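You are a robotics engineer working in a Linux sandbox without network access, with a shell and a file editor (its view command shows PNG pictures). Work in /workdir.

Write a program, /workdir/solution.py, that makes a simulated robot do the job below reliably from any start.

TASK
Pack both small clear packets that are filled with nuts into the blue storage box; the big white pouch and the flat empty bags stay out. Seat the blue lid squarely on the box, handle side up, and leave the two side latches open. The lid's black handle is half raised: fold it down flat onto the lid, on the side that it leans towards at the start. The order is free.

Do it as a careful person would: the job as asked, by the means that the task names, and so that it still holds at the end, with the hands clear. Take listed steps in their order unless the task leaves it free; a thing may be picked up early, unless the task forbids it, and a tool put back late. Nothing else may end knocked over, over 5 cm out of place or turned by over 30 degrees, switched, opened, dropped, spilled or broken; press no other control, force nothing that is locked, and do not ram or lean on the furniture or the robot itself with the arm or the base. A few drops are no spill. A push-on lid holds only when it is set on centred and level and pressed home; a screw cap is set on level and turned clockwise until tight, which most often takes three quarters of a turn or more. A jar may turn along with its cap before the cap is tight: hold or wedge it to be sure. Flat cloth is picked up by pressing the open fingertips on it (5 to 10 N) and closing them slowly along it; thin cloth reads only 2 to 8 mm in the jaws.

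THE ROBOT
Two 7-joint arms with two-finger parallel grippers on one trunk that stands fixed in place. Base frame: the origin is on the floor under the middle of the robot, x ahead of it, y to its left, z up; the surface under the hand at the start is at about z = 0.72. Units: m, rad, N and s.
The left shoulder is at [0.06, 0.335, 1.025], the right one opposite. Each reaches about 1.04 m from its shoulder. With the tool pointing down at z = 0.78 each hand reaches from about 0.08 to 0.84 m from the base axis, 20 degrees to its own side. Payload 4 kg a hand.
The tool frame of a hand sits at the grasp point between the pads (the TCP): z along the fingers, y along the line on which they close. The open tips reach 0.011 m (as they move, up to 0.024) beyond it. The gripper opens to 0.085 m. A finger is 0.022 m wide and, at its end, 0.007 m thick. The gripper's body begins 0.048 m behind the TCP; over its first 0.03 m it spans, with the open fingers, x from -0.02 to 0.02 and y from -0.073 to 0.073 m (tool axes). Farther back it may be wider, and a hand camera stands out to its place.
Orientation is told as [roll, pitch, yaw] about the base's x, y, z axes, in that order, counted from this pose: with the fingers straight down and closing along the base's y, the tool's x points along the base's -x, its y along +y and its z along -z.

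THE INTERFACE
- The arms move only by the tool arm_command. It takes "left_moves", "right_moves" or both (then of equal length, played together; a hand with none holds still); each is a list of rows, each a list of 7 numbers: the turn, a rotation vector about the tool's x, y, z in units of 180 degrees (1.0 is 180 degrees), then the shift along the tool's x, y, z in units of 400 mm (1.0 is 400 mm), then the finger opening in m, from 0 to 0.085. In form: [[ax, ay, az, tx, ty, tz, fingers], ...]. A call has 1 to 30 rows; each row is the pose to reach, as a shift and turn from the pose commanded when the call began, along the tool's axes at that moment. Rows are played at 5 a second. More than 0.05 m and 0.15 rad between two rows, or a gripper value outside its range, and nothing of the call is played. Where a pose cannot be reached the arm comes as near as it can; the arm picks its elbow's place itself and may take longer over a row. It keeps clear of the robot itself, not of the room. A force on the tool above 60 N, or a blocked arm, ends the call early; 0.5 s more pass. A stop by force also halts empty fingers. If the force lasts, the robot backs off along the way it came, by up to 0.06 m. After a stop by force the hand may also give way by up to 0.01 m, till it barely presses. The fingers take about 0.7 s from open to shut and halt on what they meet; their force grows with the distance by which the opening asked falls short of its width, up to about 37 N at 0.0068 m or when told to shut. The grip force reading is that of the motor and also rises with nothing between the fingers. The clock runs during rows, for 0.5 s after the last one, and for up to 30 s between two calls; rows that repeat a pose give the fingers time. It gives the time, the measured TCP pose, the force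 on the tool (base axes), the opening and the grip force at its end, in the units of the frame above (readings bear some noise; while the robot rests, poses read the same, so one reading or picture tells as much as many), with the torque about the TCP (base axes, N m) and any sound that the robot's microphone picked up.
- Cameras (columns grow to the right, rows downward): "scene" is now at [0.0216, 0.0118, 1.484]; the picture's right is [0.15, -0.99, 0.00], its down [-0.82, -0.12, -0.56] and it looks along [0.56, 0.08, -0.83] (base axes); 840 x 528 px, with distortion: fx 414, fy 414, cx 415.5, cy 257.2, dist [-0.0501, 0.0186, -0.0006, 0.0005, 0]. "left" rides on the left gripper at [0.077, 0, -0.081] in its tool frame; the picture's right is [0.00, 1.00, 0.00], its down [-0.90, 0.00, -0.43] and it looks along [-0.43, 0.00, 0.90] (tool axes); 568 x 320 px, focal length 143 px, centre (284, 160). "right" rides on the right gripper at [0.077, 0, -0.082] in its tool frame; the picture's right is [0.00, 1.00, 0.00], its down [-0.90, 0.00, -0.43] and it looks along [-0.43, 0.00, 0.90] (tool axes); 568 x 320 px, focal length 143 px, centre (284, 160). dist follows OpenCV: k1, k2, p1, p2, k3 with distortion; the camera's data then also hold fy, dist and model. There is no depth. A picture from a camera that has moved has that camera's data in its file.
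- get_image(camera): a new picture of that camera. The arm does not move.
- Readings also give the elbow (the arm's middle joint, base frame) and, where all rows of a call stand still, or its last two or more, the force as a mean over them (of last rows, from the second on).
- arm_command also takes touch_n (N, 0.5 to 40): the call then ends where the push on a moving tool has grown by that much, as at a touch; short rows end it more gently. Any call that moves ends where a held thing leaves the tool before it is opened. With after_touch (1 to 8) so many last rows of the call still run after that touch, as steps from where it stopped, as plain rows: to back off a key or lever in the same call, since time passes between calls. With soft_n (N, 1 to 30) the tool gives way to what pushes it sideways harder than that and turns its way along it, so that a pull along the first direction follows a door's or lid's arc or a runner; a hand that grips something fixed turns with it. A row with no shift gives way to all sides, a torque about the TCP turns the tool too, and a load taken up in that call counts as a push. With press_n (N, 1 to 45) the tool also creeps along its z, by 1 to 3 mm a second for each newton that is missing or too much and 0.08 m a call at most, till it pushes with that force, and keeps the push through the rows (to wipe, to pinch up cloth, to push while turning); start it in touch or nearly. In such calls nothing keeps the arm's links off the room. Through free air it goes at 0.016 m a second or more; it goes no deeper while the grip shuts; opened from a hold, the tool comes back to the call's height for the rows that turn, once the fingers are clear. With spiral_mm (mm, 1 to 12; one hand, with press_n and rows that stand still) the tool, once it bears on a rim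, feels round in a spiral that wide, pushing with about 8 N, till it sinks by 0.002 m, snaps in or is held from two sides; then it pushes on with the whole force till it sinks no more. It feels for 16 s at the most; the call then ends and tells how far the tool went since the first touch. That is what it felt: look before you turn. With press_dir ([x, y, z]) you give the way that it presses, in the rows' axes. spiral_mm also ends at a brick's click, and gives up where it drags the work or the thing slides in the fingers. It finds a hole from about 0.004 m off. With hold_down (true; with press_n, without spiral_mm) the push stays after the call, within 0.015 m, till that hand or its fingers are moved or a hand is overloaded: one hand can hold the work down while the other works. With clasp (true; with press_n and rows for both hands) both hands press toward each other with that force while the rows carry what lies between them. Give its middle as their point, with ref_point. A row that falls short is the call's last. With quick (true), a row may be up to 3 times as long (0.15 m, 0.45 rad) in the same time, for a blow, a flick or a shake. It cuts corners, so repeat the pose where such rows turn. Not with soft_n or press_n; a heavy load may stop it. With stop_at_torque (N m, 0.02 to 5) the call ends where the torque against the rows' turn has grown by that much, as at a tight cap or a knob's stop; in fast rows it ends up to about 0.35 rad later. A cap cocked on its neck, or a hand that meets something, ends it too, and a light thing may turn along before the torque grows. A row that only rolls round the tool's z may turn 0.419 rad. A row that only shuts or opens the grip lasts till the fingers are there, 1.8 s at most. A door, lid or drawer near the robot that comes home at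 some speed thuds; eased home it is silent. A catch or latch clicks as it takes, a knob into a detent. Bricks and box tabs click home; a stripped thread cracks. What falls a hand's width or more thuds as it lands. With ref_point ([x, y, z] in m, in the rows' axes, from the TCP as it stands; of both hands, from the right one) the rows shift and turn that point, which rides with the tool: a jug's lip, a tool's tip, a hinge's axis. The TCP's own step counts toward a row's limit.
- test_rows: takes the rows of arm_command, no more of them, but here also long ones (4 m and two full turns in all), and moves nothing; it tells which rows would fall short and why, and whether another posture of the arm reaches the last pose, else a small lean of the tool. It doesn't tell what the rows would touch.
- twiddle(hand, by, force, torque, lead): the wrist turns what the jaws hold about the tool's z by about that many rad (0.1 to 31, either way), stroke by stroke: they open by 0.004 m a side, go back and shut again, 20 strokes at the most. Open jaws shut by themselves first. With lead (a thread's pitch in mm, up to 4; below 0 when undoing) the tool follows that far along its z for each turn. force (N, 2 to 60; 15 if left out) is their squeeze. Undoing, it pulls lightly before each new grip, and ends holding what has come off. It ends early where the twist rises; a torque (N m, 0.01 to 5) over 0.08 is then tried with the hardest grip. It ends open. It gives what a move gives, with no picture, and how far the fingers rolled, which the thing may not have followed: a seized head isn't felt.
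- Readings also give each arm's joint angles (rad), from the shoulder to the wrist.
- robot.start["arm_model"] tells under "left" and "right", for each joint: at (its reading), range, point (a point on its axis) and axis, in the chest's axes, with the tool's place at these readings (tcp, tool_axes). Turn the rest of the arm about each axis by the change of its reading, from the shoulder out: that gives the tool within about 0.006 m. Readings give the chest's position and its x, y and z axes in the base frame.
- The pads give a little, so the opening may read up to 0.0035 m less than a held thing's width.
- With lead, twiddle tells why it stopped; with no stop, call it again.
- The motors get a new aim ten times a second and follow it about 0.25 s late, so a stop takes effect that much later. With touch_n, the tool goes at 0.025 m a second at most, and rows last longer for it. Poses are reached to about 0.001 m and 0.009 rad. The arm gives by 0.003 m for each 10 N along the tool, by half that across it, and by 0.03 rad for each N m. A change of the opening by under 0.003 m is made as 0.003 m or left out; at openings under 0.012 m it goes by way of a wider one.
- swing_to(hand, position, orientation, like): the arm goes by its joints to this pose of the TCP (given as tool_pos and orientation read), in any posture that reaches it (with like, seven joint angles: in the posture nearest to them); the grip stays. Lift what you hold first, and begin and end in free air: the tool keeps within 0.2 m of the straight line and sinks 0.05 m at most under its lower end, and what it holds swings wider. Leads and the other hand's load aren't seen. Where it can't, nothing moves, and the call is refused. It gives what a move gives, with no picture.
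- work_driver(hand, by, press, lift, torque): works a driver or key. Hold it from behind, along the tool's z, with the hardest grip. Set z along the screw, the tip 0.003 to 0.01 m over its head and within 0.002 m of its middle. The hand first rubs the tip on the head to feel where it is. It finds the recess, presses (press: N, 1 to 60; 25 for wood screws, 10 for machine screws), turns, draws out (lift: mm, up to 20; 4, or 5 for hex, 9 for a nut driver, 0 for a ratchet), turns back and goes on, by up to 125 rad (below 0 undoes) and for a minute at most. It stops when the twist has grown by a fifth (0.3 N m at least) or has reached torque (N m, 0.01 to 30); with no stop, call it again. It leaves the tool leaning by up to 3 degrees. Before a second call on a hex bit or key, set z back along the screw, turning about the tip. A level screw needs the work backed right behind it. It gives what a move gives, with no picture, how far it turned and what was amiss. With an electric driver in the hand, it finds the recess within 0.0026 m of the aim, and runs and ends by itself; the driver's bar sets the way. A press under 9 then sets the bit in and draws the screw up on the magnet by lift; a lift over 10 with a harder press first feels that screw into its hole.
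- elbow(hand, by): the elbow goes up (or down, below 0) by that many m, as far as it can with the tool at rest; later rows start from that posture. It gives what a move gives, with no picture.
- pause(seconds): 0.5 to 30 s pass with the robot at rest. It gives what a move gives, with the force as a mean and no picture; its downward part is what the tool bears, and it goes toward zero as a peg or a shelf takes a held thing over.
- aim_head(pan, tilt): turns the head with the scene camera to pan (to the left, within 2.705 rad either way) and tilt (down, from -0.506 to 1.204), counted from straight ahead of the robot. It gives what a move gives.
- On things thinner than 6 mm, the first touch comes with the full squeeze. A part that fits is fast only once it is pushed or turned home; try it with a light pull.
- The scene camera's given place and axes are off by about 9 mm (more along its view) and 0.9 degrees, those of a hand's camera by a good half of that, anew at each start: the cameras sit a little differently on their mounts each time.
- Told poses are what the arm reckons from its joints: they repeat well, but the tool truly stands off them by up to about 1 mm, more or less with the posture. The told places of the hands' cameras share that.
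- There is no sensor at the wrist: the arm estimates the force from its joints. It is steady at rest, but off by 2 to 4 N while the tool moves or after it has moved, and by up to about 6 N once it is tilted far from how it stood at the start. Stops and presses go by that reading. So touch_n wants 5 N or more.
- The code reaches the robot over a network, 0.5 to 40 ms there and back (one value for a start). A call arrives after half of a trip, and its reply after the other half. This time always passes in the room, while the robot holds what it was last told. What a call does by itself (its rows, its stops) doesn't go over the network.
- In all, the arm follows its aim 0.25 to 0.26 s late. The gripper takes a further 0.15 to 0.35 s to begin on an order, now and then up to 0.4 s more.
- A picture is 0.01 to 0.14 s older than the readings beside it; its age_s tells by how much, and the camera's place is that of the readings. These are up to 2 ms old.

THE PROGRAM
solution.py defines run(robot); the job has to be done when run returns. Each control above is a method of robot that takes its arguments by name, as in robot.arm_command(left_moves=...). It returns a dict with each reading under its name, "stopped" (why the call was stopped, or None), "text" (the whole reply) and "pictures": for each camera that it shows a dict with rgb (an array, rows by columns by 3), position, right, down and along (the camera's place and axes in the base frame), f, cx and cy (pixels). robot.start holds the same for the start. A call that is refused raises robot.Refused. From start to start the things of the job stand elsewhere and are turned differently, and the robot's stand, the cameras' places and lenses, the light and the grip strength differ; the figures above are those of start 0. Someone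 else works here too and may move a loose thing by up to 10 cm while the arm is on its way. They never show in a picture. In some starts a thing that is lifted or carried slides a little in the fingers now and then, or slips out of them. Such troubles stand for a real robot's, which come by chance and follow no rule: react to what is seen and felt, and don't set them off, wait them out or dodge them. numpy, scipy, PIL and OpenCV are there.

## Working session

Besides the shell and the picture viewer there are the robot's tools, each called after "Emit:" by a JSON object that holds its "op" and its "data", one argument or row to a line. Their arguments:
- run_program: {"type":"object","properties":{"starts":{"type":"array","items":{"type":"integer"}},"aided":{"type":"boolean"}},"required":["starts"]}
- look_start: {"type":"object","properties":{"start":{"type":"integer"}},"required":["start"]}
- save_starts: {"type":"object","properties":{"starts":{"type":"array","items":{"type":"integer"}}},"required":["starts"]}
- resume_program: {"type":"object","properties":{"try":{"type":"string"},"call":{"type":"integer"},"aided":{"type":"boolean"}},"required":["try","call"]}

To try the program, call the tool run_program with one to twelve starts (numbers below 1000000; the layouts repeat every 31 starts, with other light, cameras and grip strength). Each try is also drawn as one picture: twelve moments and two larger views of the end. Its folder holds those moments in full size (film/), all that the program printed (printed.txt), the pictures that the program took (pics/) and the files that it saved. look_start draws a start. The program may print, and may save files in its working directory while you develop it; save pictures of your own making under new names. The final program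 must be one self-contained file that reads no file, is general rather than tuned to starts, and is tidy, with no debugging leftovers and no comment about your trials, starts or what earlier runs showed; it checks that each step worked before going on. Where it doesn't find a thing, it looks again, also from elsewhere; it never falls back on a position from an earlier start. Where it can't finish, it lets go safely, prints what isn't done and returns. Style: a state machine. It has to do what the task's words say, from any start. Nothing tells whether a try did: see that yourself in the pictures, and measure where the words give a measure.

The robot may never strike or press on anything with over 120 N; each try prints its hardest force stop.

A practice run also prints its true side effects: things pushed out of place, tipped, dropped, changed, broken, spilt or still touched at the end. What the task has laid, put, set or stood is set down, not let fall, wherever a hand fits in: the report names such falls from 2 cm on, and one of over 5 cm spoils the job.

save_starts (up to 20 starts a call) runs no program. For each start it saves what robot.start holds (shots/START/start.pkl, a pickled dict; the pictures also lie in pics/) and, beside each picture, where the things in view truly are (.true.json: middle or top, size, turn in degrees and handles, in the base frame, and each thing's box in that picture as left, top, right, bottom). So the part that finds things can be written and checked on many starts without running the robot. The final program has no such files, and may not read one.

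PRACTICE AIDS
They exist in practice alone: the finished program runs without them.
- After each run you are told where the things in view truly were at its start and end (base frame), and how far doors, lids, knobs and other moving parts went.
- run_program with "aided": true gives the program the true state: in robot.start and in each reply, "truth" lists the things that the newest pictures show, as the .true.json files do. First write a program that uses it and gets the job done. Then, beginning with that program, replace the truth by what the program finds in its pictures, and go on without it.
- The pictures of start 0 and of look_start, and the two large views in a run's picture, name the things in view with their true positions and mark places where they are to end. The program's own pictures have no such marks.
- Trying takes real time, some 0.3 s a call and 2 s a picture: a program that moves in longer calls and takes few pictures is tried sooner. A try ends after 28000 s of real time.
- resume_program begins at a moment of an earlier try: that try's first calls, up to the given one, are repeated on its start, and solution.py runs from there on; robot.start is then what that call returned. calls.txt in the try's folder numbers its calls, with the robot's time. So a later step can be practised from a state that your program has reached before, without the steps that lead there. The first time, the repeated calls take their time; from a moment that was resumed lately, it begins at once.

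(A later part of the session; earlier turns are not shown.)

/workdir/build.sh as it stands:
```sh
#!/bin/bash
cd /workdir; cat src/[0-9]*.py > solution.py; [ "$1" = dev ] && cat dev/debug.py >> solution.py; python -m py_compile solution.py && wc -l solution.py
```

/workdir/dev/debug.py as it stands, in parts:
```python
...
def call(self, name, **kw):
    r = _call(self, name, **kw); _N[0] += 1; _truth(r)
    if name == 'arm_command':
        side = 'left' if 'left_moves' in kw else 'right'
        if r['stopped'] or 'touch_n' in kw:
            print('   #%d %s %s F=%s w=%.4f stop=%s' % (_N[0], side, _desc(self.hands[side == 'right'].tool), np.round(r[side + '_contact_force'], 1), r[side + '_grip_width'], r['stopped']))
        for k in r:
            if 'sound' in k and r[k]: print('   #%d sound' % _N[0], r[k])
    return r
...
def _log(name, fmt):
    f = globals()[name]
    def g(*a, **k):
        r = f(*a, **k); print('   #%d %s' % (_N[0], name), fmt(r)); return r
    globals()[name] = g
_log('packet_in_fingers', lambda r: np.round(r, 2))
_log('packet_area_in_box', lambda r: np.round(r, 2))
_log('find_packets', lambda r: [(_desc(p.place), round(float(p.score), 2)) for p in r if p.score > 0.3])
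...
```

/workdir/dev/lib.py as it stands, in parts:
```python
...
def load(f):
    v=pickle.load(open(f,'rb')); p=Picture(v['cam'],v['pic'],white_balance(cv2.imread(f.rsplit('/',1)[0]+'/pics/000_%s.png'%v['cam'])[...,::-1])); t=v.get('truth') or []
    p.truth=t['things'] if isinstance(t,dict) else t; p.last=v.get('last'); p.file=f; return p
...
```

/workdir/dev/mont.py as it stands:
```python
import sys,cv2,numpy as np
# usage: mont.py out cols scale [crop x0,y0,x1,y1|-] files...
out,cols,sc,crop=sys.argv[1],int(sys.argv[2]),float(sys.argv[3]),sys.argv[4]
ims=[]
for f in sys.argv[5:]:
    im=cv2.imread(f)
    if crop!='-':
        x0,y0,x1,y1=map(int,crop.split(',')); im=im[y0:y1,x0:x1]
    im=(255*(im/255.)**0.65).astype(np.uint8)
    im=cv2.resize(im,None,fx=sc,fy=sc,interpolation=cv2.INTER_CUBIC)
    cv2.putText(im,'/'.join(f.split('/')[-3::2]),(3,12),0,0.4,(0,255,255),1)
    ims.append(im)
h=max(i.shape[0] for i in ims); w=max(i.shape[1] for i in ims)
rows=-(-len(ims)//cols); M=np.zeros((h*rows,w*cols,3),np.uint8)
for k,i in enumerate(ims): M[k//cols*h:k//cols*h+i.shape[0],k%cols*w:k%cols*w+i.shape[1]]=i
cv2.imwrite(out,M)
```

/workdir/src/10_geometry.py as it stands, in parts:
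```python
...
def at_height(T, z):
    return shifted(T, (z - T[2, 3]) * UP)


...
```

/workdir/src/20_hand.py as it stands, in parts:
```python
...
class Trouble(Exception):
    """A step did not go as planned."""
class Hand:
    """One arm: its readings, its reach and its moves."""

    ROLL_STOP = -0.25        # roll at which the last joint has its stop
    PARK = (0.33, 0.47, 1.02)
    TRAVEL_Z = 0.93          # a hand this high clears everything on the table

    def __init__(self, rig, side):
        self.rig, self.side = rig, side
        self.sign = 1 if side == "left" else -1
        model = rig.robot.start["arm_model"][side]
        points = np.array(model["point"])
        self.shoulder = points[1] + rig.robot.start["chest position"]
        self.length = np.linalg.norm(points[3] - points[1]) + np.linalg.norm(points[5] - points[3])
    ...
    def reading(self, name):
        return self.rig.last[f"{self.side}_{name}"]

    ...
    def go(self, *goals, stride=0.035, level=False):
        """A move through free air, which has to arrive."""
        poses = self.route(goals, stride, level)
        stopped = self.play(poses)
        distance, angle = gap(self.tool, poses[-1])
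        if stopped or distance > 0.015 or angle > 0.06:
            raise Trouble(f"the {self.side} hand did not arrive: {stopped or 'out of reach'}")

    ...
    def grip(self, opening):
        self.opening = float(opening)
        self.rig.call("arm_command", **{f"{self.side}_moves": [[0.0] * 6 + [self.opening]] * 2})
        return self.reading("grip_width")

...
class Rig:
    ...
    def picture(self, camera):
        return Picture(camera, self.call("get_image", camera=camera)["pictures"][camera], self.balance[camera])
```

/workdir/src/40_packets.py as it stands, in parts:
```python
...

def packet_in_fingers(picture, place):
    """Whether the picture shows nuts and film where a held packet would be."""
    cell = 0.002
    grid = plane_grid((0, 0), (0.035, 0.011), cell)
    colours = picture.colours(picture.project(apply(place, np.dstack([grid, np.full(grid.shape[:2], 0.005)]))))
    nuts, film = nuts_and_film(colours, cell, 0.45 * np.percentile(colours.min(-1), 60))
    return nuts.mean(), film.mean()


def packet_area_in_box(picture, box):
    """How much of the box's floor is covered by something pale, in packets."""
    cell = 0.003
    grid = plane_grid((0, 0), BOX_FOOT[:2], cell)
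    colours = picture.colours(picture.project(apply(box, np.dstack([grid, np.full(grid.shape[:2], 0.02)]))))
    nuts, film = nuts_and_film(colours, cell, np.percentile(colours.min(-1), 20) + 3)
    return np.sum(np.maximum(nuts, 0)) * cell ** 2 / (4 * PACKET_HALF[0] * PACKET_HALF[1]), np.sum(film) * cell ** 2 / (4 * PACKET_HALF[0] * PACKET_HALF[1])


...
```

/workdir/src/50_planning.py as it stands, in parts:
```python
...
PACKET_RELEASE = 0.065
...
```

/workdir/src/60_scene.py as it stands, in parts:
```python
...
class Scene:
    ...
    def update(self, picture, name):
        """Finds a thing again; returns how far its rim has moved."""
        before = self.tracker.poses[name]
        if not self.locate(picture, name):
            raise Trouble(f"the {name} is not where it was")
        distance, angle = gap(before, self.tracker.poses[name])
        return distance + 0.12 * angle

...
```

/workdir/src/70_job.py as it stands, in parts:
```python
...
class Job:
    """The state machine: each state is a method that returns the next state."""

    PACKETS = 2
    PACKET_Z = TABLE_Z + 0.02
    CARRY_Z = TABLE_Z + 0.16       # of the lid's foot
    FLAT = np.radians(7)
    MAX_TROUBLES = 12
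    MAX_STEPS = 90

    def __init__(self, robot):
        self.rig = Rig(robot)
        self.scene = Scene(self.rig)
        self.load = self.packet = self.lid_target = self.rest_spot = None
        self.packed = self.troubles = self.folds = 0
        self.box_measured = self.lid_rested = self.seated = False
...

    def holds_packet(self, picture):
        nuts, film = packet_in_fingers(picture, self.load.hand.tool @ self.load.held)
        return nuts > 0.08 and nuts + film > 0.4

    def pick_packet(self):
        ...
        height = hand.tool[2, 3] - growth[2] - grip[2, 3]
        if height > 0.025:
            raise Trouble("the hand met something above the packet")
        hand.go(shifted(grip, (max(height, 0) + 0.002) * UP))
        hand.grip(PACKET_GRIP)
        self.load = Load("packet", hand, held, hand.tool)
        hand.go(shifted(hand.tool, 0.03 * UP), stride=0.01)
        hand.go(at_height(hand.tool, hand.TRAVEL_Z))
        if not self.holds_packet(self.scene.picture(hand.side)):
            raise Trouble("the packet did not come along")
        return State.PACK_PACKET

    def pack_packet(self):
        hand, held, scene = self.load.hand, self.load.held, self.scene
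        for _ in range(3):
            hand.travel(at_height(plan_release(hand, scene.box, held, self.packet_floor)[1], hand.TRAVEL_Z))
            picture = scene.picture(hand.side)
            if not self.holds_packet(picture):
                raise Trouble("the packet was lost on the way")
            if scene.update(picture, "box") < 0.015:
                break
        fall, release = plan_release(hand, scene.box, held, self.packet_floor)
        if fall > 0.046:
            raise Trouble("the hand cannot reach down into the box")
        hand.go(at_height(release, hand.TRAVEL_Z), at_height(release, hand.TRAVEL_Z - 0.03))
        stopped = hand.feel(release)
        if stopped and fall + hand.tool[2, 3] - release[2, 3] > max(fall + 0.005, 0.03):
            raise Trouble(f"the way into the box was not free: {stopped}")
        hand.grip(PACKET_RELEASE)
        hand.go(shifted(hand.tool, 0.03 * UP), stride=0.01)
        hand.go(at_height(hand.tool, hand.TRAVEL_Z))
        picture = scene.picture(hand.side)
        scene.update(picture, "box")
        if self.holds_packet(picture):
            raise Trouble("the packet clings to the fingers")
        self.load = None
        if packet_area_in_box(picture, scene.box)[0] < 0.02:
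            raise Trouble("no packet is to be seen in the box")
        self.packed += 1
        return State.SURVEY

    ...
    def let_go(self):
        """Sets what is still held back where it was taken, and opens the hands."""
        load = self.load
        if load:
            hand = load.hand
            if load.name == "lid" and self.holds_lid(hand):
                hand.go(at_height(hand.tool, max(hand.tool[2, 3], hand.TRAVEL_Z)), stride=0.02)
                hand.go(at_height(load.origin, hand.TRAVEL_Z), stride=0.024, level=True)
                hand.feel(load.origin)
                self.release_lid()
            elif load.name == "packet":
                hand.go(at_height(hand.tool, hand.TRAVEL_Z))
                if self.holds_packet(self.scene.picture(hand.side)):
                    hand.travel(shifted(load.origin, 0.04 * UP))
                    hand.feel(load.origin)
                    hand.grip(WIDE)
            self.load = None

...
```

View /workdir/pics/m.png

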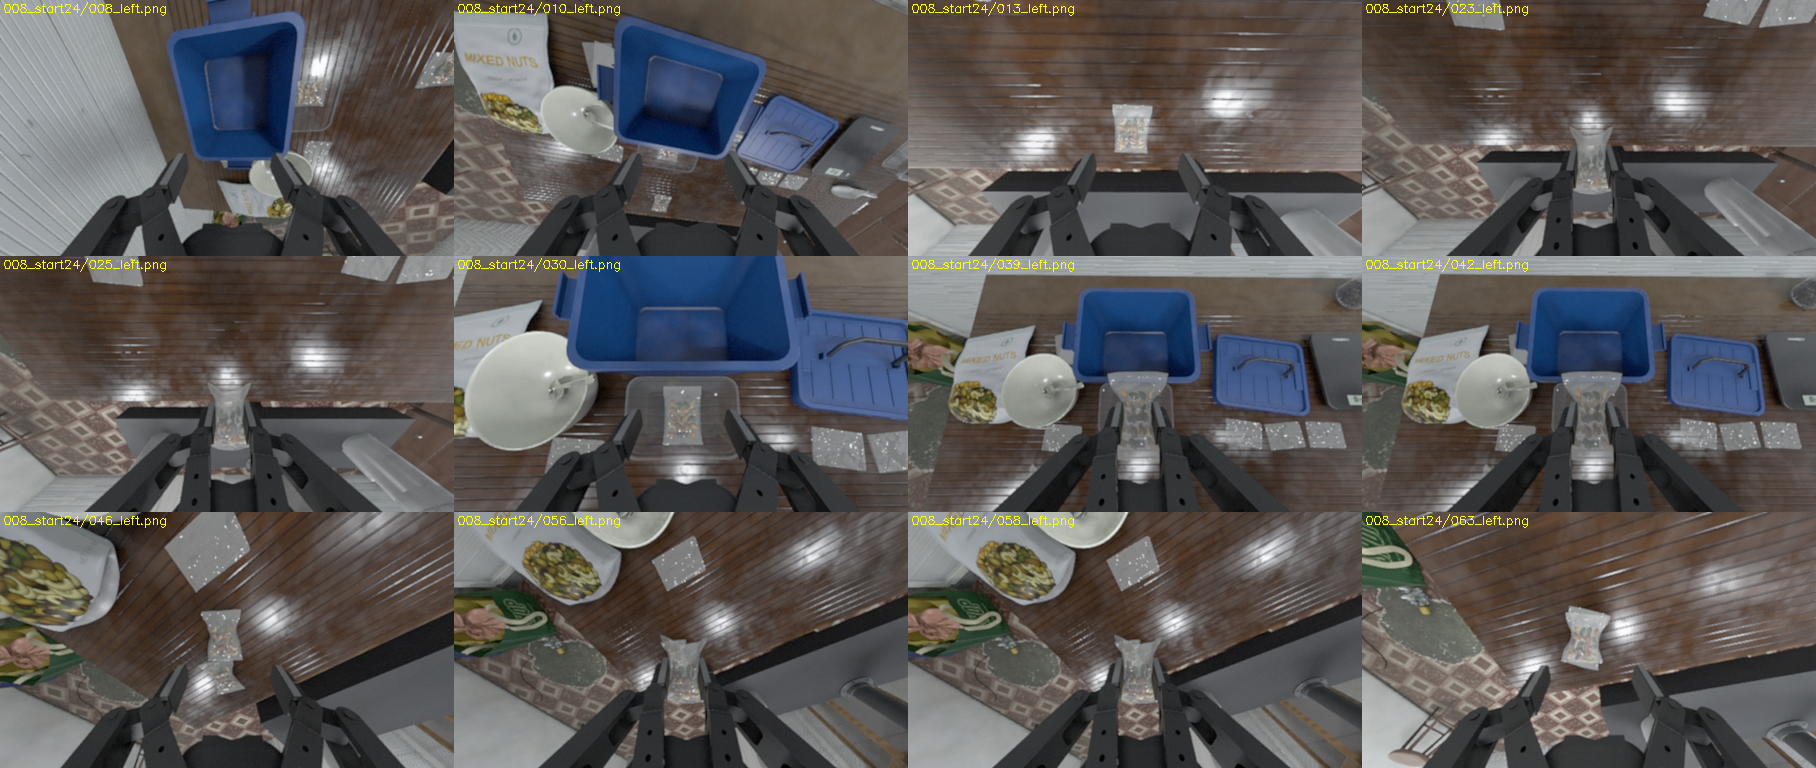

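```bash
cd /workdir && cut -c1-170 runs/006_start24/printed.txt | grep -v "    T" | head -70; sed -n 14,24p runs/008_start24/calls.txt | cut -c1-300; python dev/mont.py pics/m.png 4 3 214,120,354,270 runs/008_start24/pics/{023,039,056,073}_left.png runs/006_start24/pics/{018,051,054,062}_left.png
```

```text
right t 3.2 p [ 0.4504 -0.4507  0.9996] err 0.0009 0.0057 F [-1.3, 0.1, 1.2] w 0.0853 0.1 q [-0.574, 0.307, -0.353, 1.669, 0.108, 1.183, 3.039] None
left t 5.3 p [0.3147 0.1182 0.8498] err 0.0004 0.0020 F [-2.5, 2.9, -1.1] w 0.0853 0.0 q [0.332, 0.415, -0.464, 2.152, 0.309, 0.637, 2.131] None
left t 6.4 p [0.3142 0.1175 0.7438] err 0.0010 0.0028 F [-1.1, 2.4, -1.1] w 0.0853 0.1 q [0.534, 0.672, -0.213, 2.238, 0.496, 0.278, 1.962] None
==  0.05
left t 11.9 p [0.3151 0.1179 0.7439] err 0.0002 0.0028 F [-2.5, 0.7, -0.8] w 0.0505 0.4 q [0.532, 0.672, -0.213, 2.236, 0.496, 0.278, 1.963] None
left t 12.7 p [0.3149 0.1185 0.7619] err 0.0005 0.0020 F [-0.4, 0.6, -4.0] w 0.0505 0.5 q [0.494, 0.625, -0.262, 2.232, 0.475, 0.337, 1.983] None
left t 13.4 p [0.3153 0.1185 0.7438] err 0.0006 0.0028 F [-1.3, 0.5, -2.6] w 0.0505 0.9 q [0.525, 0.672, -0.218, 2.236, 0.504, 0.279, 1.957] None
==  0.04
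left t 14.7 p [0.3154 0.1185 0.7441] err 0.0006 0.0028 F [-1.5, 0.6, -2.6] w 0.0385 1.4 q [0.525, 0.672, -0.218, 2.238, 0.504, 0.279, 1.957] None
left t 15.4 p [0.3145 0.1174 0.7617] err 0.0008 0.0020 F [-1.1, 0.0, -3.0] w 0.038 0.9 q [0.492, 0.627, -0.269, 2.231, 0.483, 0.339, 1.972] None
left t 16.2 p [0.3151 0.1176 0.744 ] err 0.0004 0.0036 F [-0.5, 0.7, -2.0] w 0.0385 0.9 q [0.524, 0.674, -0.223, 2.234, 0.511, 0.283, 1.948] None
==  0.032
left t 17.3 p [0.3156 0.1173 0.7454] err 0.0017 0.0041 F [-1.1, -2.0, 0.9] w 0.0288 2.2 q [0.52, 0.668, -0.227, 2.236, 0.511, 0.281, 1.95] None
left t 18.0 p [0.3144 0.1178 0.7617] err 0.0007 0.0028 F [-2.5, 0.7, -0.8] w 0.0285 1.1 q [0.485, 0.627, -0.276, 2.231, 0.492, 0.34, 1.965] None
left t 18.8 p [0.3151 0.1171 0.7456] err 0.0018 0.0030 F [-2.0, 0.9, 2.2] w 0.0288 1.4 q [0.517, 0.67, -0.232, 2.236, 0.52, 0.286, 1.941] None
==  0.025
left t 20.4 p [0.3156 0.1172 0.7458] err 0.0021 0.0040 F [-2.6, 0.0, 1.3] w 0.0245 2.5 q [0.522, 0.668, -0.229, 2.234, 0.522, 0.288, 1.937] None
left t 21.1 p [0.3146 0.1183 0.7619] err 0.0005 0.0054 F [-3.2, 1.3, -2.0] w 0.024 0.9 q [0.487, 0.628, -0.278, 2.229, 0.499, 0.347, 1.957] None
left t 21.8 p [0.3153 0.1181 0.7458] err 0.0018 0.0050 F [-0.2, 1.9, 5.0] w 0.0245 1.4 q [0.518, 0.67, -0.234, 2.234, 0.529, 0.291, 1.93] None
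left t 24.0 p [0.3151 0.1182 0.746 ] err 0.0020 0.0054 F [-0.9, 2.3, -0.8] w 0.0853 0.1 q [0.518, 0.668, -0.236, 2.232, 0.529, 0.295, 1.93] None
left t 24.9 p [0.3148 0.118  0.8041] err 0.0002 0.0050 F [-2.4, 0.1, -2.3] w 0.0853 0.1 q [0.391, 0.527, -0.401, 2.199, 0.435, 0.494, 2.012] None
left t 25.8 p [0.3142 0.1178 0.744 ] err 0.0008 0.0071 F [-0.7, 0.9, -0.5] w 0.0853 0.1 q [0.511, 0.677, -0.246, 2.234, 0.56, 0.295, 1.897] None
==  0.018
left t 27.4 p [0.3141 0.1184 0.7454] err 0.0017 0.0054 F [-0.9, 1.8, 2.2] w 0.018 2.0 q [0.503, 0.672, -0.25, 2.241, 0.559, 0.286, 1.899] None
left t 28.1 p [0.3146 0.1185 0.7618] err 0.0007 0.0054 F [0.2, 0.7, -1.6] w 0.018 0.7 q [0.464, 0.63, -0.3, 2.232, 0.536, 0.344, 1.918] None
left t 28.8 p [0.3152 0.1183 0.7448] err 0.0009 0.0062 F [-0.9, 1.1, -1.2] w 0.018 1.8 q [0.499, 0.674, -0.253, 2.238, 0.567, 0.288, 1.89] None
==  0.012
left t 30.4 p [0.3153 0.1183 0.7444] err 0.0006 0.0062 F [-0.7, 0.2, 0.0] w 0.0092 2.5 q [0.501, 0.675, -0.251, 2.238, 0.567, 0.286, 1.888] None
left t 31.1 p [0.3147 0.1184 0.7624] err 0.0006 0.0058 F [1.6, 2.2, -2.0] w 0.0088 2.6 q [0.459, 0.63, -0.307, 2.232, 0.543, 0.347, 1.911] None
left t 31.9 p [0.3151 0.1183 0.7443] err 0.0004 0.0057 F [0.4, 2.1, -1.1] w 0.0088 2.1 q [0.496, 0.675, -0.257, 2.236, 0.576, 0.29, 1.881] None
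left t 33.4 p [0.3149 0.1182 0.7435] err 0.0005 0.0041 F [-1.6, 1.0, -0.8] w 0.0853 0.1 q [0.499, 0.677, -0.253, 2.239, 0.579, 0.284, 1.88] None
left t 34.5 p [0.3143 0.118  0.8643] err 0.0008 0.0036 F [0.4, 2.1, -2.0] w 0.0853 0.1 q [0.269, 0.393, -0.539, 2.135, 0.311, 0.686, 2.124] None
== tub
left t 36.6 p [0.601  0.1392 0.8594] err 0.0006 0.0054 F [-0.1, 2.5, -0.4] w 0.0853 0.1 q [0.101, 0.845, -0.463, 1.271, 0.375, 1.114, 2.545] None
left t 37.5 p [0.6016 0.1389 0.7805] err 0.0008 0.0036 F [0.1, 1.3, -1.7] w 0.0853 0.1 q [0.113, 0.949, -0.429, 1.337, 0.428, 0.944, 2.506] None
left t 39.5 p [0.6015 0.1395 0.7569] err 0.0369 0.0036 F [0.1, 0.0, -0.8] w 0.0853 0.1 q [0.117, 0.984, -0.417, 1.349, 0.443, 0.899, 2.494] stopped in row 7 (left hand): 
left t 40.2 p [0.6002 0.1396 0.7686] err 0.0013 0.0020 F [-0.5, 0.3, -1.2] w 0.0853 0.0 q [0.113, 0.967, -0.426, 1.349, 0.438, 0.92, 2.498] None
left t 42.8 p [0.6007 0.1392 0.7693] err 0.0009 0.0020 F [-0.9, -0.1, -0.7] w 0.0205 0.0 q [0.113, 0.967, -0.428, 1.346, 0.436, 0.922, 2.498] None
left t 43.8 p [0.6001 0.1394 0.8284] err 0.0015 0.0028 F [-1.7, 1.4, -0.7] w 0.0205 0.0 q [0.098, 0.883, -0.464, 1.311, 0.407, 1.04, 2.52] None
left t 45.5 p [0.601  0.139  0.9082] err 0.0010 0.0020 F [0.5, 3.3, -2.2] w 0.0205 0.0 q [0.087, 0.796, -0.503, 1.21, 0.37, 1.225, 2.553] None
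left t 46.8 p [0.7641 0.1381 0.8886] err 0.0019 0.0077 F [1.4, 1.2, 0.8] w 0.0205 0.0 q [0.166, 1.072, -0.438, 0.674, 0.473, 1.276, 2.684] None
left t 48.2 p [0.7639 0.1388 0.7994] err 0.0013 0.0047 F [-1.3, 2.8, -1.3] w 0.0205 0.1 q [0.199, 1.306, -0.436, 0.403, 0.445, 1.422, 2.77] None
left t 51.6 p [0.7644 0.1383 0.7501] err 0.0009 0.0047 F [-0.8, 2.5, -0.7] w 0.0205 0.1 q [0.194, 1.358, -0.428, 0.445, 0.449, 1.333, 2.758] None
left t 53.0 p [0.7643 0.1383 0.7499] err 0.0010 0.0047 F [-0.2, 2.9, -0.5] w 0.07 0.0 q [0.194, 1.358, -0.428, 0.445, 0.449, 1.333, 2.758] None
left t 54.3 p [0.7642 0.1382 0.8996] err 0.0012 0.0040 F [0.1, 1.0, -3.1] w 0.07 0.1 q [0.171, 1.058, -0.428, 0.668, 0.463, 1.285, 2.69] None
14 31.3 s arm_command
15 33.2 s arm_command
16 34.7 s arm_command
17 36.9 s arm_command
18 36.9 s get_image
19 37.7 s arm_command
20 37.7 s get_image
21 41.2 s arm_command
22 41.2 s get_image
23 47.7 s arm_command
24 47.7 s get_image
```

View /workdir/pics/m.png

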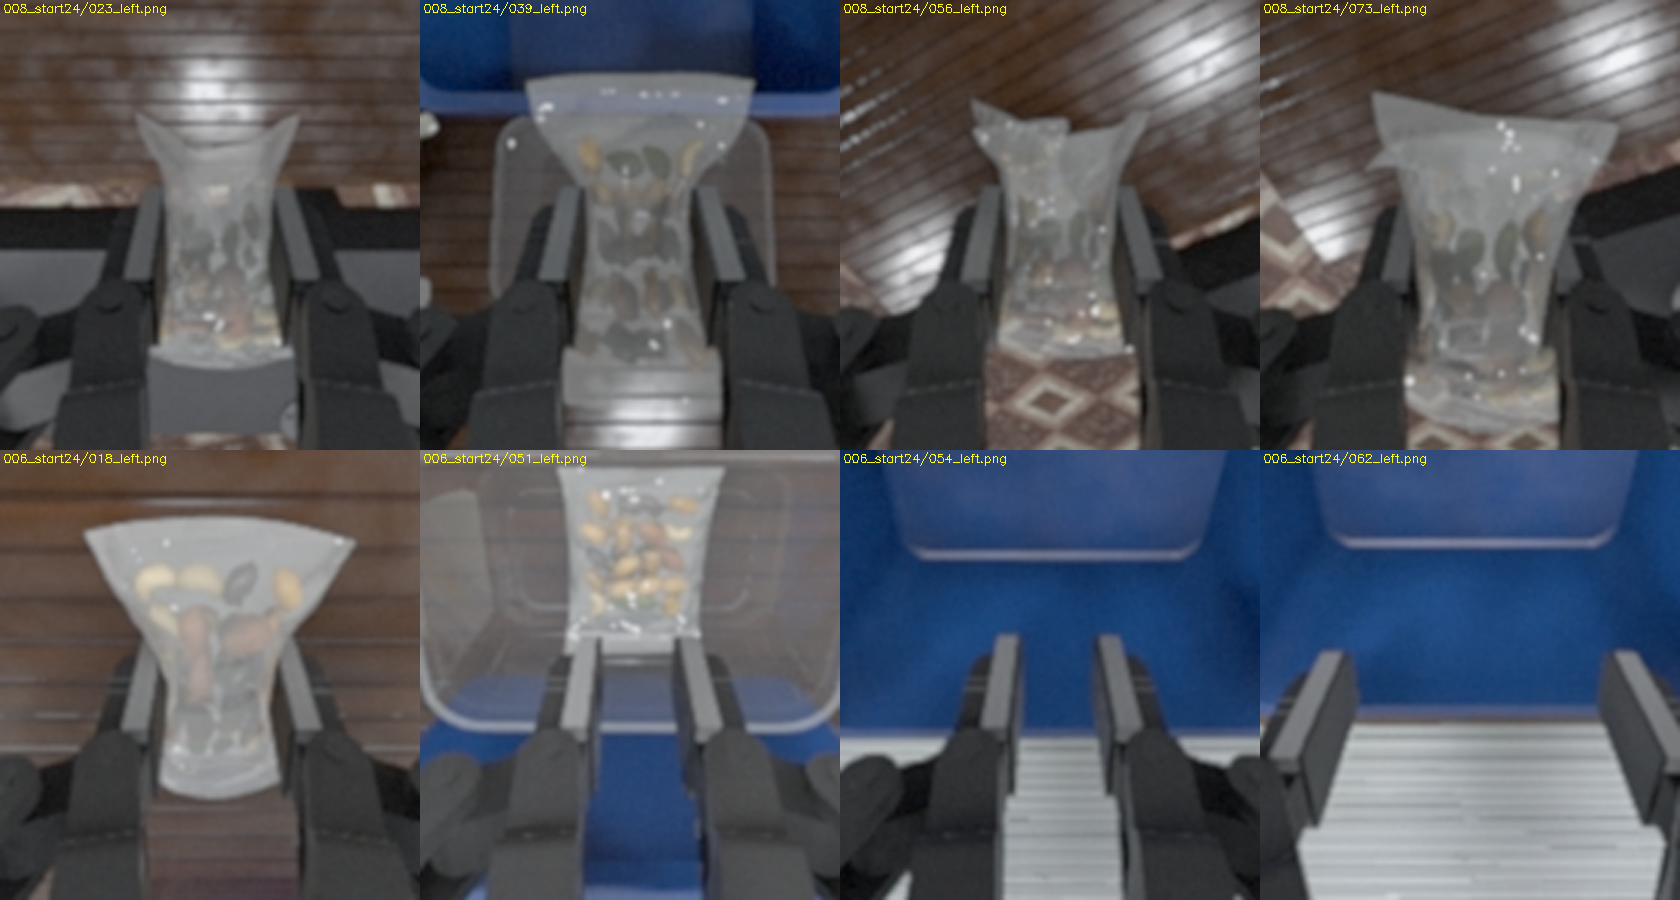

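```bash
cd /workdir && python - <<'E'
import re
s=open('src/40_packets.py').read()
a=s.index('def packet_in_fingers'); b=s.index('def packet_area_in_box')
s=s[:a]+s[b:]
open('src/40_packets.py','w').write(s)
s=open('src/20_hand.py').read()
s=s.replace("TRAVEL_Z = 0.93 ","TRAVEL_Z = 0.95 ")
open('src/20_hand.py','w').write(s)
s=open('src/70_job.py').read()
s=s.replace('''    def holds_packet(self, picture):
        nuts, film = packet_in_fingers(picture, self.load.hand.tool @ self.load.held)
        return nuts > 0.08 and nuts + film > 0.4
''','''    def holds_packet(self, hand):
        """A soft packet pushes back only a little; in doubt the fingers close further."""
        if hand.reading("grasp_force") < 0.4:
            hand.grip(0.014)
        return hand.reading("grasp_force") >= 0.4
''')
s=s.replace('''        if not self.holds_packet(self.scene.picture(hand.side)):
            raise Trouble("the packet did not come along")''','''        if not self.holds_packet(hand):
            raise Trouble("the packet did not come along")''')
s=s.replace('''            picture = scene.picture(hand.side)
            if not self.holds_packet(picture):
                raise Trouble("the packet was lost on the way")
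            if scene.update(picture, "box") < 0.015:
                break''','''            if scene.update(scene.picture(hand.side), "box") < 0.015:
                break
        if not self.holds_packet(hand):
            raise Trouble("the packet was lost on the way")''')
s=s.replace('''        hand.grip(PACKET_RELEASE)
        hand.go(shifted''','''        hand.grip(PACKET_RELEASE)
        self.load = None
        hand.go(shifted''')
s=s.replace('''        if self.holds_packet(picture):
            raise Trouble("the packet clings to the fingers")
        self.load = None
''','')
s=s.replace("if self.holds_packet(self.scene.picture(hand.side)):","if self.holds_packet(hand):")
s=s.replace("at_height(release, hand.TRAVEL_Z - 0.03))","at_height(release, hand.TRAVEL_Z - 0.05))")
s=s.replace("MAX_TROUBLES = 12","MAX_TROUBLES = 4")
open('src/70_job.py','w').write(s)
s=open('dev/debug.py').read()
s=s.replace("_log('packet_in_fingers', lambda r: np.round(r, 2))\n","")
s=s.replace("w=%.4f stop=%s' %","w=%.4f g=%.1f stop=%s' %").replace("r[side + '_grip_width'], r['stopped']))","r[side + '_grip_width'], r[side + '_grasp_force'], str(r['stopped'])[:110]))")
s=s.replace("if r['stopped'] or 'touch_n' in kw:","if r['stopped'] or 'touch_n' in kw or r[side + '_grasp_force'] > 0.2:")
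open('dev/debug.py','w').write(s)
E
./build.sh dev
```

```text
1276 solution.py
```

Emit:
{"op": "run_program", "data": {
  "starts": [24],
  "aided": true
}}

```text
start 24: the program ran to its end; ended at 172 s after 93 calls; force stops 0; side effects: none; picture: runs/009_start24/film.png
truly, at the start (base frame, m): nut packet middle [0.601, 0.139, 0.75], turned -90.0 degrees; storage box middle [0.751, 0.139, 0.78], turned -90.0 degrees; nut packet middle [0.315, 0.118, 0.73], turned -92.0 degrees; storage box lid middle [0.7, -0.21, 0.731], turned -97.0 degrees; storage box handle middle [0.716, -0.212, 0.759], turned to 54.8 degrees (shut 0.0, open 180.0); clear tub middle [0.601, 0.139, 0.747], turned -90.0 degrees; small zip bag middle [0.522, 0.334, 0.722]; right box latch middle [0.751, 0.005, 0.82], turned to 80.0 degrees (shut 0.0, open 80.0); left box latch middle [0.751, 0.272, 0.82], turned to 80.0 degrees (shut 0.0, open 80.0); small zip bag middle [0.535, -0.148, 0.722]; spoon middle [0.646, 0.32, 0.769], turned 94.0 degrees
truly, at the end (base frame, m): storage box middle [0.751, 0.139, 0.78], turned -90.0 degrees; storage box lid middle [0.751, 0.138, 0.843], turned -90.0 degrees; storage box handle middle [0.779, 0.138, 0.849], turned to -0.0 degrees (shut 0.0, open 180.0); small zip bag middle [0.532, -0.368, 0.722]; small zip bag middle [0.522, 0.334, 0.722]; flour scoop middle [0.55, -0.63, 0.736], turned -86.0 degrees; kitchen scale tare button middle [0.624, -0.515, 0.739], slid to -0.0 (shut 0.0, open 0.002); small zip bag middle [0.53, -0.258, 0.722]; bowl middle [0.644, 0.353, 0.756], turned -90.0 degrees; spoon middle [0.646, 0.32, 0.769], turned 94.0 degrees
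truly, parts that move: storage box handle turns from 0 (shut) to 180 (open) degrees: 54.8 at the start, -0 to 55.2 on the way, -0 at the end; right box latch turns from 0 (shut) to 80 (open) degrees: 80 at the start, 80 to 80 on the way, 80 at the end; left box latch turns from 0 (shut) to 80 (open) degrees: 80 at the start, 80 to 80 on the way, 80 at the end; kitchen scale tare button slides from 0 (shut) to 2 (open) mm: -0 at the start, -0 to -0 on the way, -0 at the end
PICK_PACKET: the left hand did not arrive: stopped in row 4 (left hand): the held thing left the tool; the commanded pose is now the measured one
calls 93 cpu 12
```

```bash
cd /workdir && cat runs/009_start24/log.txt | cut -c1-190
```

```text
#1 t=1 SURVEY handle None/54.8 [[0.601, 0.139, 0.75], [0.315, 0.118, 0.73]]
   #4 scene lid sup 1.00 (0.708 -0.217 0.7203 y-97.2 t0.8) err 7.6 -6.8 -0.7 y-0.2
   #4 scene box sup 0.93 (0.762 0.133 0.7199 y90.3 t0.0) err 10.8 -6.5 -0.1 y0.3
   #4 find_packets [('(0.322 0.110 0.7400 y0.0 t0.0)', 0.98), ('(0.620 0.134 0.7400 y0.0 t0.0)', 0.85), ('(0.776 0.478 0.7400 y150.0 t0.0)', 0.37)]
#4 t=10 PICK_PACKET handle 59/54.8 [[0.601, 0.139, 0.75], [0.315, 0.118, 0.73]]
   #6 left box sup 0.94 (0.750 0.140 0.7201 y89.9 t0.0) err -0.8 0.8 0.1 y-0.1
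   #8 left box sup 0.93 (0.750 0.138 0.7201 y89.9 t0.0) err -0.8 -0.5 0.1 y-0.1
   #10 find_packets [('(0.320 0.118 0.7400 y0.0 t0.0)', 0.93)]
   #13 left (0.329 0.117 0.7314 y-0.3 t0.6) F=[ 0.6 -1.1  2.2] w=0.0860 g=1.3 stop=None
   #15 left (0.328 0.118 0.7454 y0.1 t0.2) F=[-0.7  0.6  4.7] w=0.0288 g=1.0 stop=None
   #17 left (0.328 0.119 0.8854 y0.6 t0.3) F=[-1.4  1.2 -0.6] w=0.0312 g=0.0 stop=stopped in row 4 (left hand): the held thing left the tool; the commanded pose is now the measured one
PICK_PACKET: the left hand did not arrive: stopped in row 4 (left hand): the held thing left the tool; the commanded pose is now the measured one
#17 t=34 RECOVER handle 59/54.8 [[0.601, 0.139, 0.75], [0.33, 0.12, 0.729]]
#19 t=36 SURVEY handle 59/54.8 [[0.601, 0.139, 0.75], [0.33, 0.12, 0.729]]
   #21 scene lid sup 1.00 (0.700 -0.211 0.7205 y-97.2 t0.9) err -0.1 -0.6 -0.5 y-0.2
   #21 scene box sup 0.92 (0.750 0.138 0.7200 y89.9 t0.0) err -0.8 -0.5 0.0 y-0.1
   #21 find_packets [('(0.324 0.118 0.7400 y15.0 t0.0)', 0.97), ('(0.608 0.140 0.7400 y0.0 t0.0)', 0.86), ('(0.766 0.486 0.7400 y150.0 t0.0)', 0.36)]
#21 t=39 PICK_PACKET handle 58/54.8 [[0.601, 0.139, 0.75], [0.33, 0.12, 0.729]]
   #23 find_packets [('(0.334 0.120 0.7400 y15.0 t0.0)', 0.86)]
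   #26 left (0.342 0.122 0.7309 y14.8 t0.1) F=[-2.6  2.9  3.6] w=0.0855 g=1.1 stop=None
   #28 left (0.342 0.122 0.7437 y15.3 t0.1) F=[-1.2  2.2 -0.2] w=0.0305 g=1.6 stop=None
   #29 left (0.342 0.121 0.7731 y15.3 t0.2) F=[-1.3  1.9 -2.8] w=0.0305 g=0.5 stop=None
   #30 left (0.342 0.122 0.9503 y15.3 t0.2) F=[-0.4 -0.4 -1.3] w=0.0305 g=0.5 stop=None
   release fall 0.000 (0.750 0.150 0.7510 y-90.9 t0.0) held [-0.008  0.     0.016]
#30 t=55 PACK_PACKET handle 58/54.8 [[0.601, 0.139, 0.75], [0.33, 0.119, 0.937]]
   #31 left (0.725 0.156 0.9485 y-91.0 t0.3) F=[-0.7  1.1 -1.1] w=0.0305 g=1.5 stop=None
   #32 left box sup 0.91 (0.750 0.138 0.7200 y89.9 t0.0) err -0.8 -0.6 0.0 y-0.1
   #33 left (0.740 0.154 0.8998 y-90.8 t0.3) F=[ 0.2  1.3 -2.8] w=0.0305 g=0.8 stop=None
   #34 left (0.750 0.150 0.7507 y-90.8 t0.1) F=[ 0.6  0.1 -0.5] w=0.0305 g=0.7 stop=None
   #38 left box sup 0.86 (0.750 0.138 0.7201 y89.9 t0.0) err -0.8 -0.6 0.1 y-0.1
   #38 packet_area_in_box [0.13 0.56]
#38 t=72 SURVEY handle 58/54.8 [[0.601, 0.139, 0.75], [0.751, 0.163, 0.734]]
   #40 scene lid sup 1.00 (0.699 -0.211 0.7209 y-97.2 t0.9) err -0.8 -0.9 -0.1 y-0.2
   #40 scene box sup 0.93 (0.750 0.138 0.7200 y89.9 t0.0) err -0.8 -0.6 0.0 y-0.1
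   #40 find_packets [('(0.608 0.140 0.7400 y0.0 t0.0)', 0.86), ('(0.766 0.486 0.7400 y150.0 t0.0)', 0.36)]
#40 t=76 PICK_PACKET handle 58/54.8 [[0.601, 0.139, 0.75], [0.751, 0.163, 0.734]]
   #42 find_packets [('(0.600 0.138 0.7400 y0.0 t0.0)', 0.66), ('(0.546 0.138 0.7400 y0.0 t0.0)', 0.38), ('(0.738 0.162 0.7400 y75.0 t0.0)', 0.34), ('(0.606 0.014 0.7400 y7.5 t0.0)', 0.3)]
   #45 left (0.602 0.138 0.7392 y0.2 t35.1) F=[-0.5  4.3 -0.7] w=0.0853 g=0.1 stop=stopped in row 10 (left hand): the force on the tool changed by as much as was asked; the commanded pose no
   #47 left (0.593 0.139 0.7499 y0.2 t34.7) F=[0.4 2.3 0.7] w=0.0300 g=1.8 stop=None
   #48 left (0.594 0.138 0.7803 y0.3 t34.7) F=[-1.8  4.8  1.4] w=0.0300 g=0.8 stop=None
   #49 left (0.594 0.137 0.9496 y0.2 t34.7) F=[ 0.4  3.9 -0.6] w=0.0300 g=0.6 stop=None
   release fall 0.004 (0.770 0.138 0.7699 y-0.9 t20.0) held [-0.0062  0.      0.0178]
#49 t=95 PACK_PACKET handle 58/54.8 [[0.605, 0.137, 0.938], [0.751, 0.163, 0.734]]
   #50 left (0.770 0.139 0.9506 y-0.8 t19.9) F=[-0.5  5.1 -1.2] w=0.0300 g=0.7 stop=None
   #51 left box sup 0.62 (0.750 0.139 0.7205 y89.9 t0.0) err -0.5 -0.4 0.5 y-0.1
   #52 left (0.770 0.138 0.9002 y-0.8 t20.2) F=[-0.9  3.2 -1.3] w=0.0300 g=0.8 stop=None
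   #53 left (0.770 0.140 0.7700 y-1.0 t20.1) F=[-1.9  4.3 -2.7] w=0.0300 g=0.9 stop=None
   #57 left box sup 0.77 (0.750 0.139 0.7205 y89.9 t0.0) err -0.6 -0.4 0.5 y-0.1
   #57 packet_area_in_box [0.15 1.19]
#57 t=109 SURVEY handle 58/54.8 [[0.778, 0.136, 0.746], [0.75, 0.162, 0.734]]
   #59 scene lid sup 1.00 (0.699 -0.211 0.7213 y-97.2 t0.8) err -0.7 -0.9 0.3 y-0.2
   #59 scene box sup 0.92 (0.750 0.139 0.7205 y89.9 t0.1) err -0.6 -0.4 0.5 y-0.1
   #59 find_packets [('(0.780 0.158 0.7400 y75.0 t0.0)', 0.4), ('(0.768 0.488 0.7400 y150.0 t0.0)', 0.37)]
#59 t=113 PICK_LID handle 58/54.8 [[0.778, 0.136, 0.746], [0.75, 0.162, 0.734]]
   plan left cost 0.58 grip (0.717 -0.211 0.7737 y-105.1 t29.4) to (0.751 0.139 0.8335 y-90.1 t0.1)
   #61 left lid sup 0.99 (0.699 -0.210 0.7222 y-97.4 t0.6) err -1.0 -0.3 1.2 y-0.4
   #63 left lid sup 0.94 (0.699 -0.210 0.7225 y-97.4 t0.5) err -1.1 -0.0 1.5 y-0.4
   plan left cost 0.58 grip (0.719 -0.210 0.7734 y-105.4 t29.7) to (0.751 0.139 0.8333 y-90.0 t0.1)
   #65 left lid sup 0.77 (0.699 -0.210 0.7229 y-97.4 t0.4) err -0.9 -0.2 1.9 y-0.4
   #67 left (0.718 -0.210 0.7721 y-105.6 t29.6) F=[-2.7  2.2 -2.1] w=0.0352 g=0.0 stop=None
   #68 left (0.718 -0.210 0.7724 y-105.7 t29.5) F=[-1.5  2.4 -1.6] w=0.0092 g=33.9 stop=None
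   #69 left (0.718 -0.210 0.8022 y-105.6 t29.5) F=[-1.4  4.7 -3.3] w=0.0092 g=33.7 stop=None
   #70 left (0.717 -0.209 0.9288 y-105.6 t29.4) F=[-0.1  3.2 -2.2] w=0.0092 g=33.6 stop=None
   #71 left lid sup 0.58 (0.698 -0.210 0.8771 y-97.0 t0.4) err -0.3 -0.2 0.1 y0.0
#71 t=138 SEAT_LID handle 54/55.1 [[0.778, 0.136, 0.746], [0.75, 0.162, 0.734]]
   #72 left (0.770 0.141 0.9303 y-98.8 t29.7) F=[-1.8  5.3 -3.3] w=0.0092 g=33.8 stop=None
   #73 left lid sup 0.59 (0.751 0.139 0.8787 y-90.1 t0.4) err -0.2 -0.5 0.7 y-0.1
   #74 left (0.770 0.142 0.9027 y-98.8 t29.6) F=[-2.1  3.  -2.3] w=0.0092 g=33.8 stop=None
   #75 left lid sup 0.55 (0.751 0.139 0.8510 y-90.0 t0.3) err -0.0 -0.1 0.0 y-0.0
   #76 scene lid sup 0.49 (0.751 0.139 0.8511 y-90.0 t0.3) err -0.1 0.1 0.1 y-0.0
   #77 left (0.770 0.140 0.8849 y-98.8 t29.5) F=[ 0.   2.1 -1. ] w=0.0092 g=33.9 stop=None
   #78 left lid sup 0.54 (0.751 0.138 0.8330 y-90.0 t0.3) err -0.2 -0.1 0.0 y-0.0
#80 t=147 CHECK_LID handle 54/54.9 [[0.778, 0.136, 0.746], [0.75, 0.162, 0.734]]
   #82 left lid sup 0.78 (0.750 0.138 0.8343 y-89.9 t0.3) err -0.9 0.4 1.3 y0.1
   #84 left lid sup 0.78 (0.750 0.138 0.8341 y-89.9 t0.4) err -1.1 0.2 1.1 y0.1
#84 t=153 FOLD_HANDLE handle 54/54.9 [[0.778, 0.136, 0.746], [0.75, 0.162, 0.734]]
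   #85 left (0.711 0.135 0.9680 y13.2 t5.2) F=[ 0.3  0.4 -1.4] w=0.0000 g=27.5 stop=None
   #86 left (0.769 0.138 0.9294 y-15.3 t10.1) F=[-0.9  1.2 -2.8] w=0.0000 g=27.2 stop=None
   #87 left (0.786 0.139 0.8781 y-15.2 t9.7) F=[-2.9  3.4  0.8] w=0.0000 g=27.3 stop=None
   #88 left (0.785 0.138 0.9168 y-15.3 t9.7) F=[-0.2  2.  -1.2] w=0.0000 g=27.7 stop=None
#88 t=161 CHECK_LID handle 54/-0.0 [[0.778, 0.136, 0.746], [0.75, 0.162, 0.734]]
   #90 left lid sup 0.79 (0.750 0.138 0.8342 y-89.9 t0.4) err -1.0 0.0 1.2 y0.1
   #92 left lid sup 0.75 (0.750 0.138 0.8341 y-89.9 t0.3) err -1.0 -0.0 1.1 y0.1
```

View /workdir/runs/009_start24/film.png

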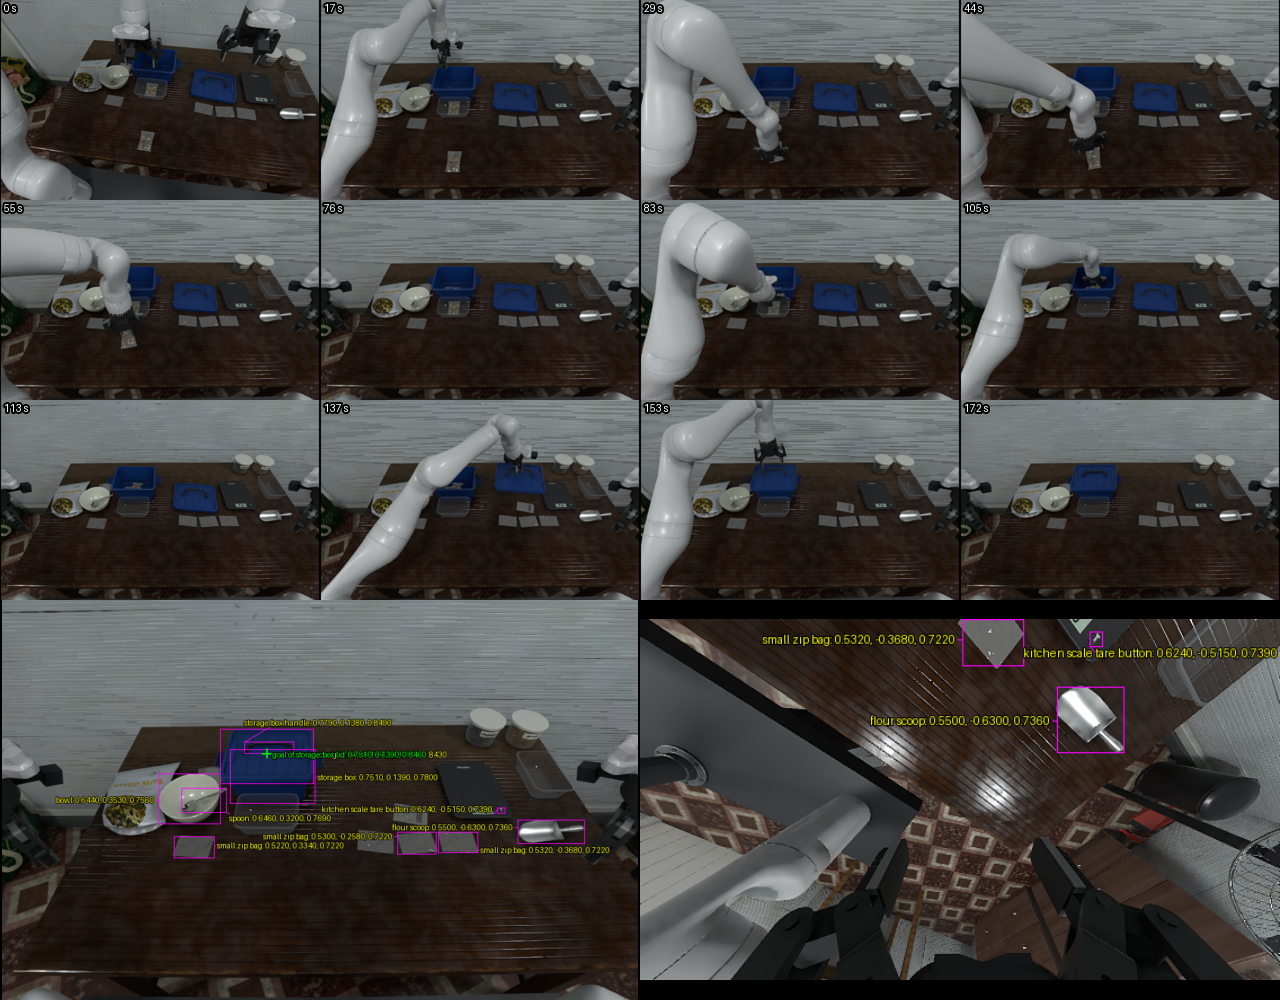

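```bash
cd /workdir && tail -3 runs/009_start24/log.txt | cut -c1-150; ls runs
```

```text
#88 t=161 CHECK_LID handle 54/-0.0 [[0.778, 0.136, 0.746], [0.75, 0.162, 0.734]]
   #90 left lid sup 0.79 (0.750 0.138 0.8342 y-89.9 t0.4) err -1.0 0.0 1.2 y0.1
   #92 left lid sup 0.75 (0.750 0.138 0.8341 y-89.9 t0.3) err -1.0 -0.0 1.1 y0.1
003_start0
004_start24
005_start24
006_start24
007_start1
007_start13
007_start17
007_start29
007_start4
007_start5
008_start24
009_start24
```

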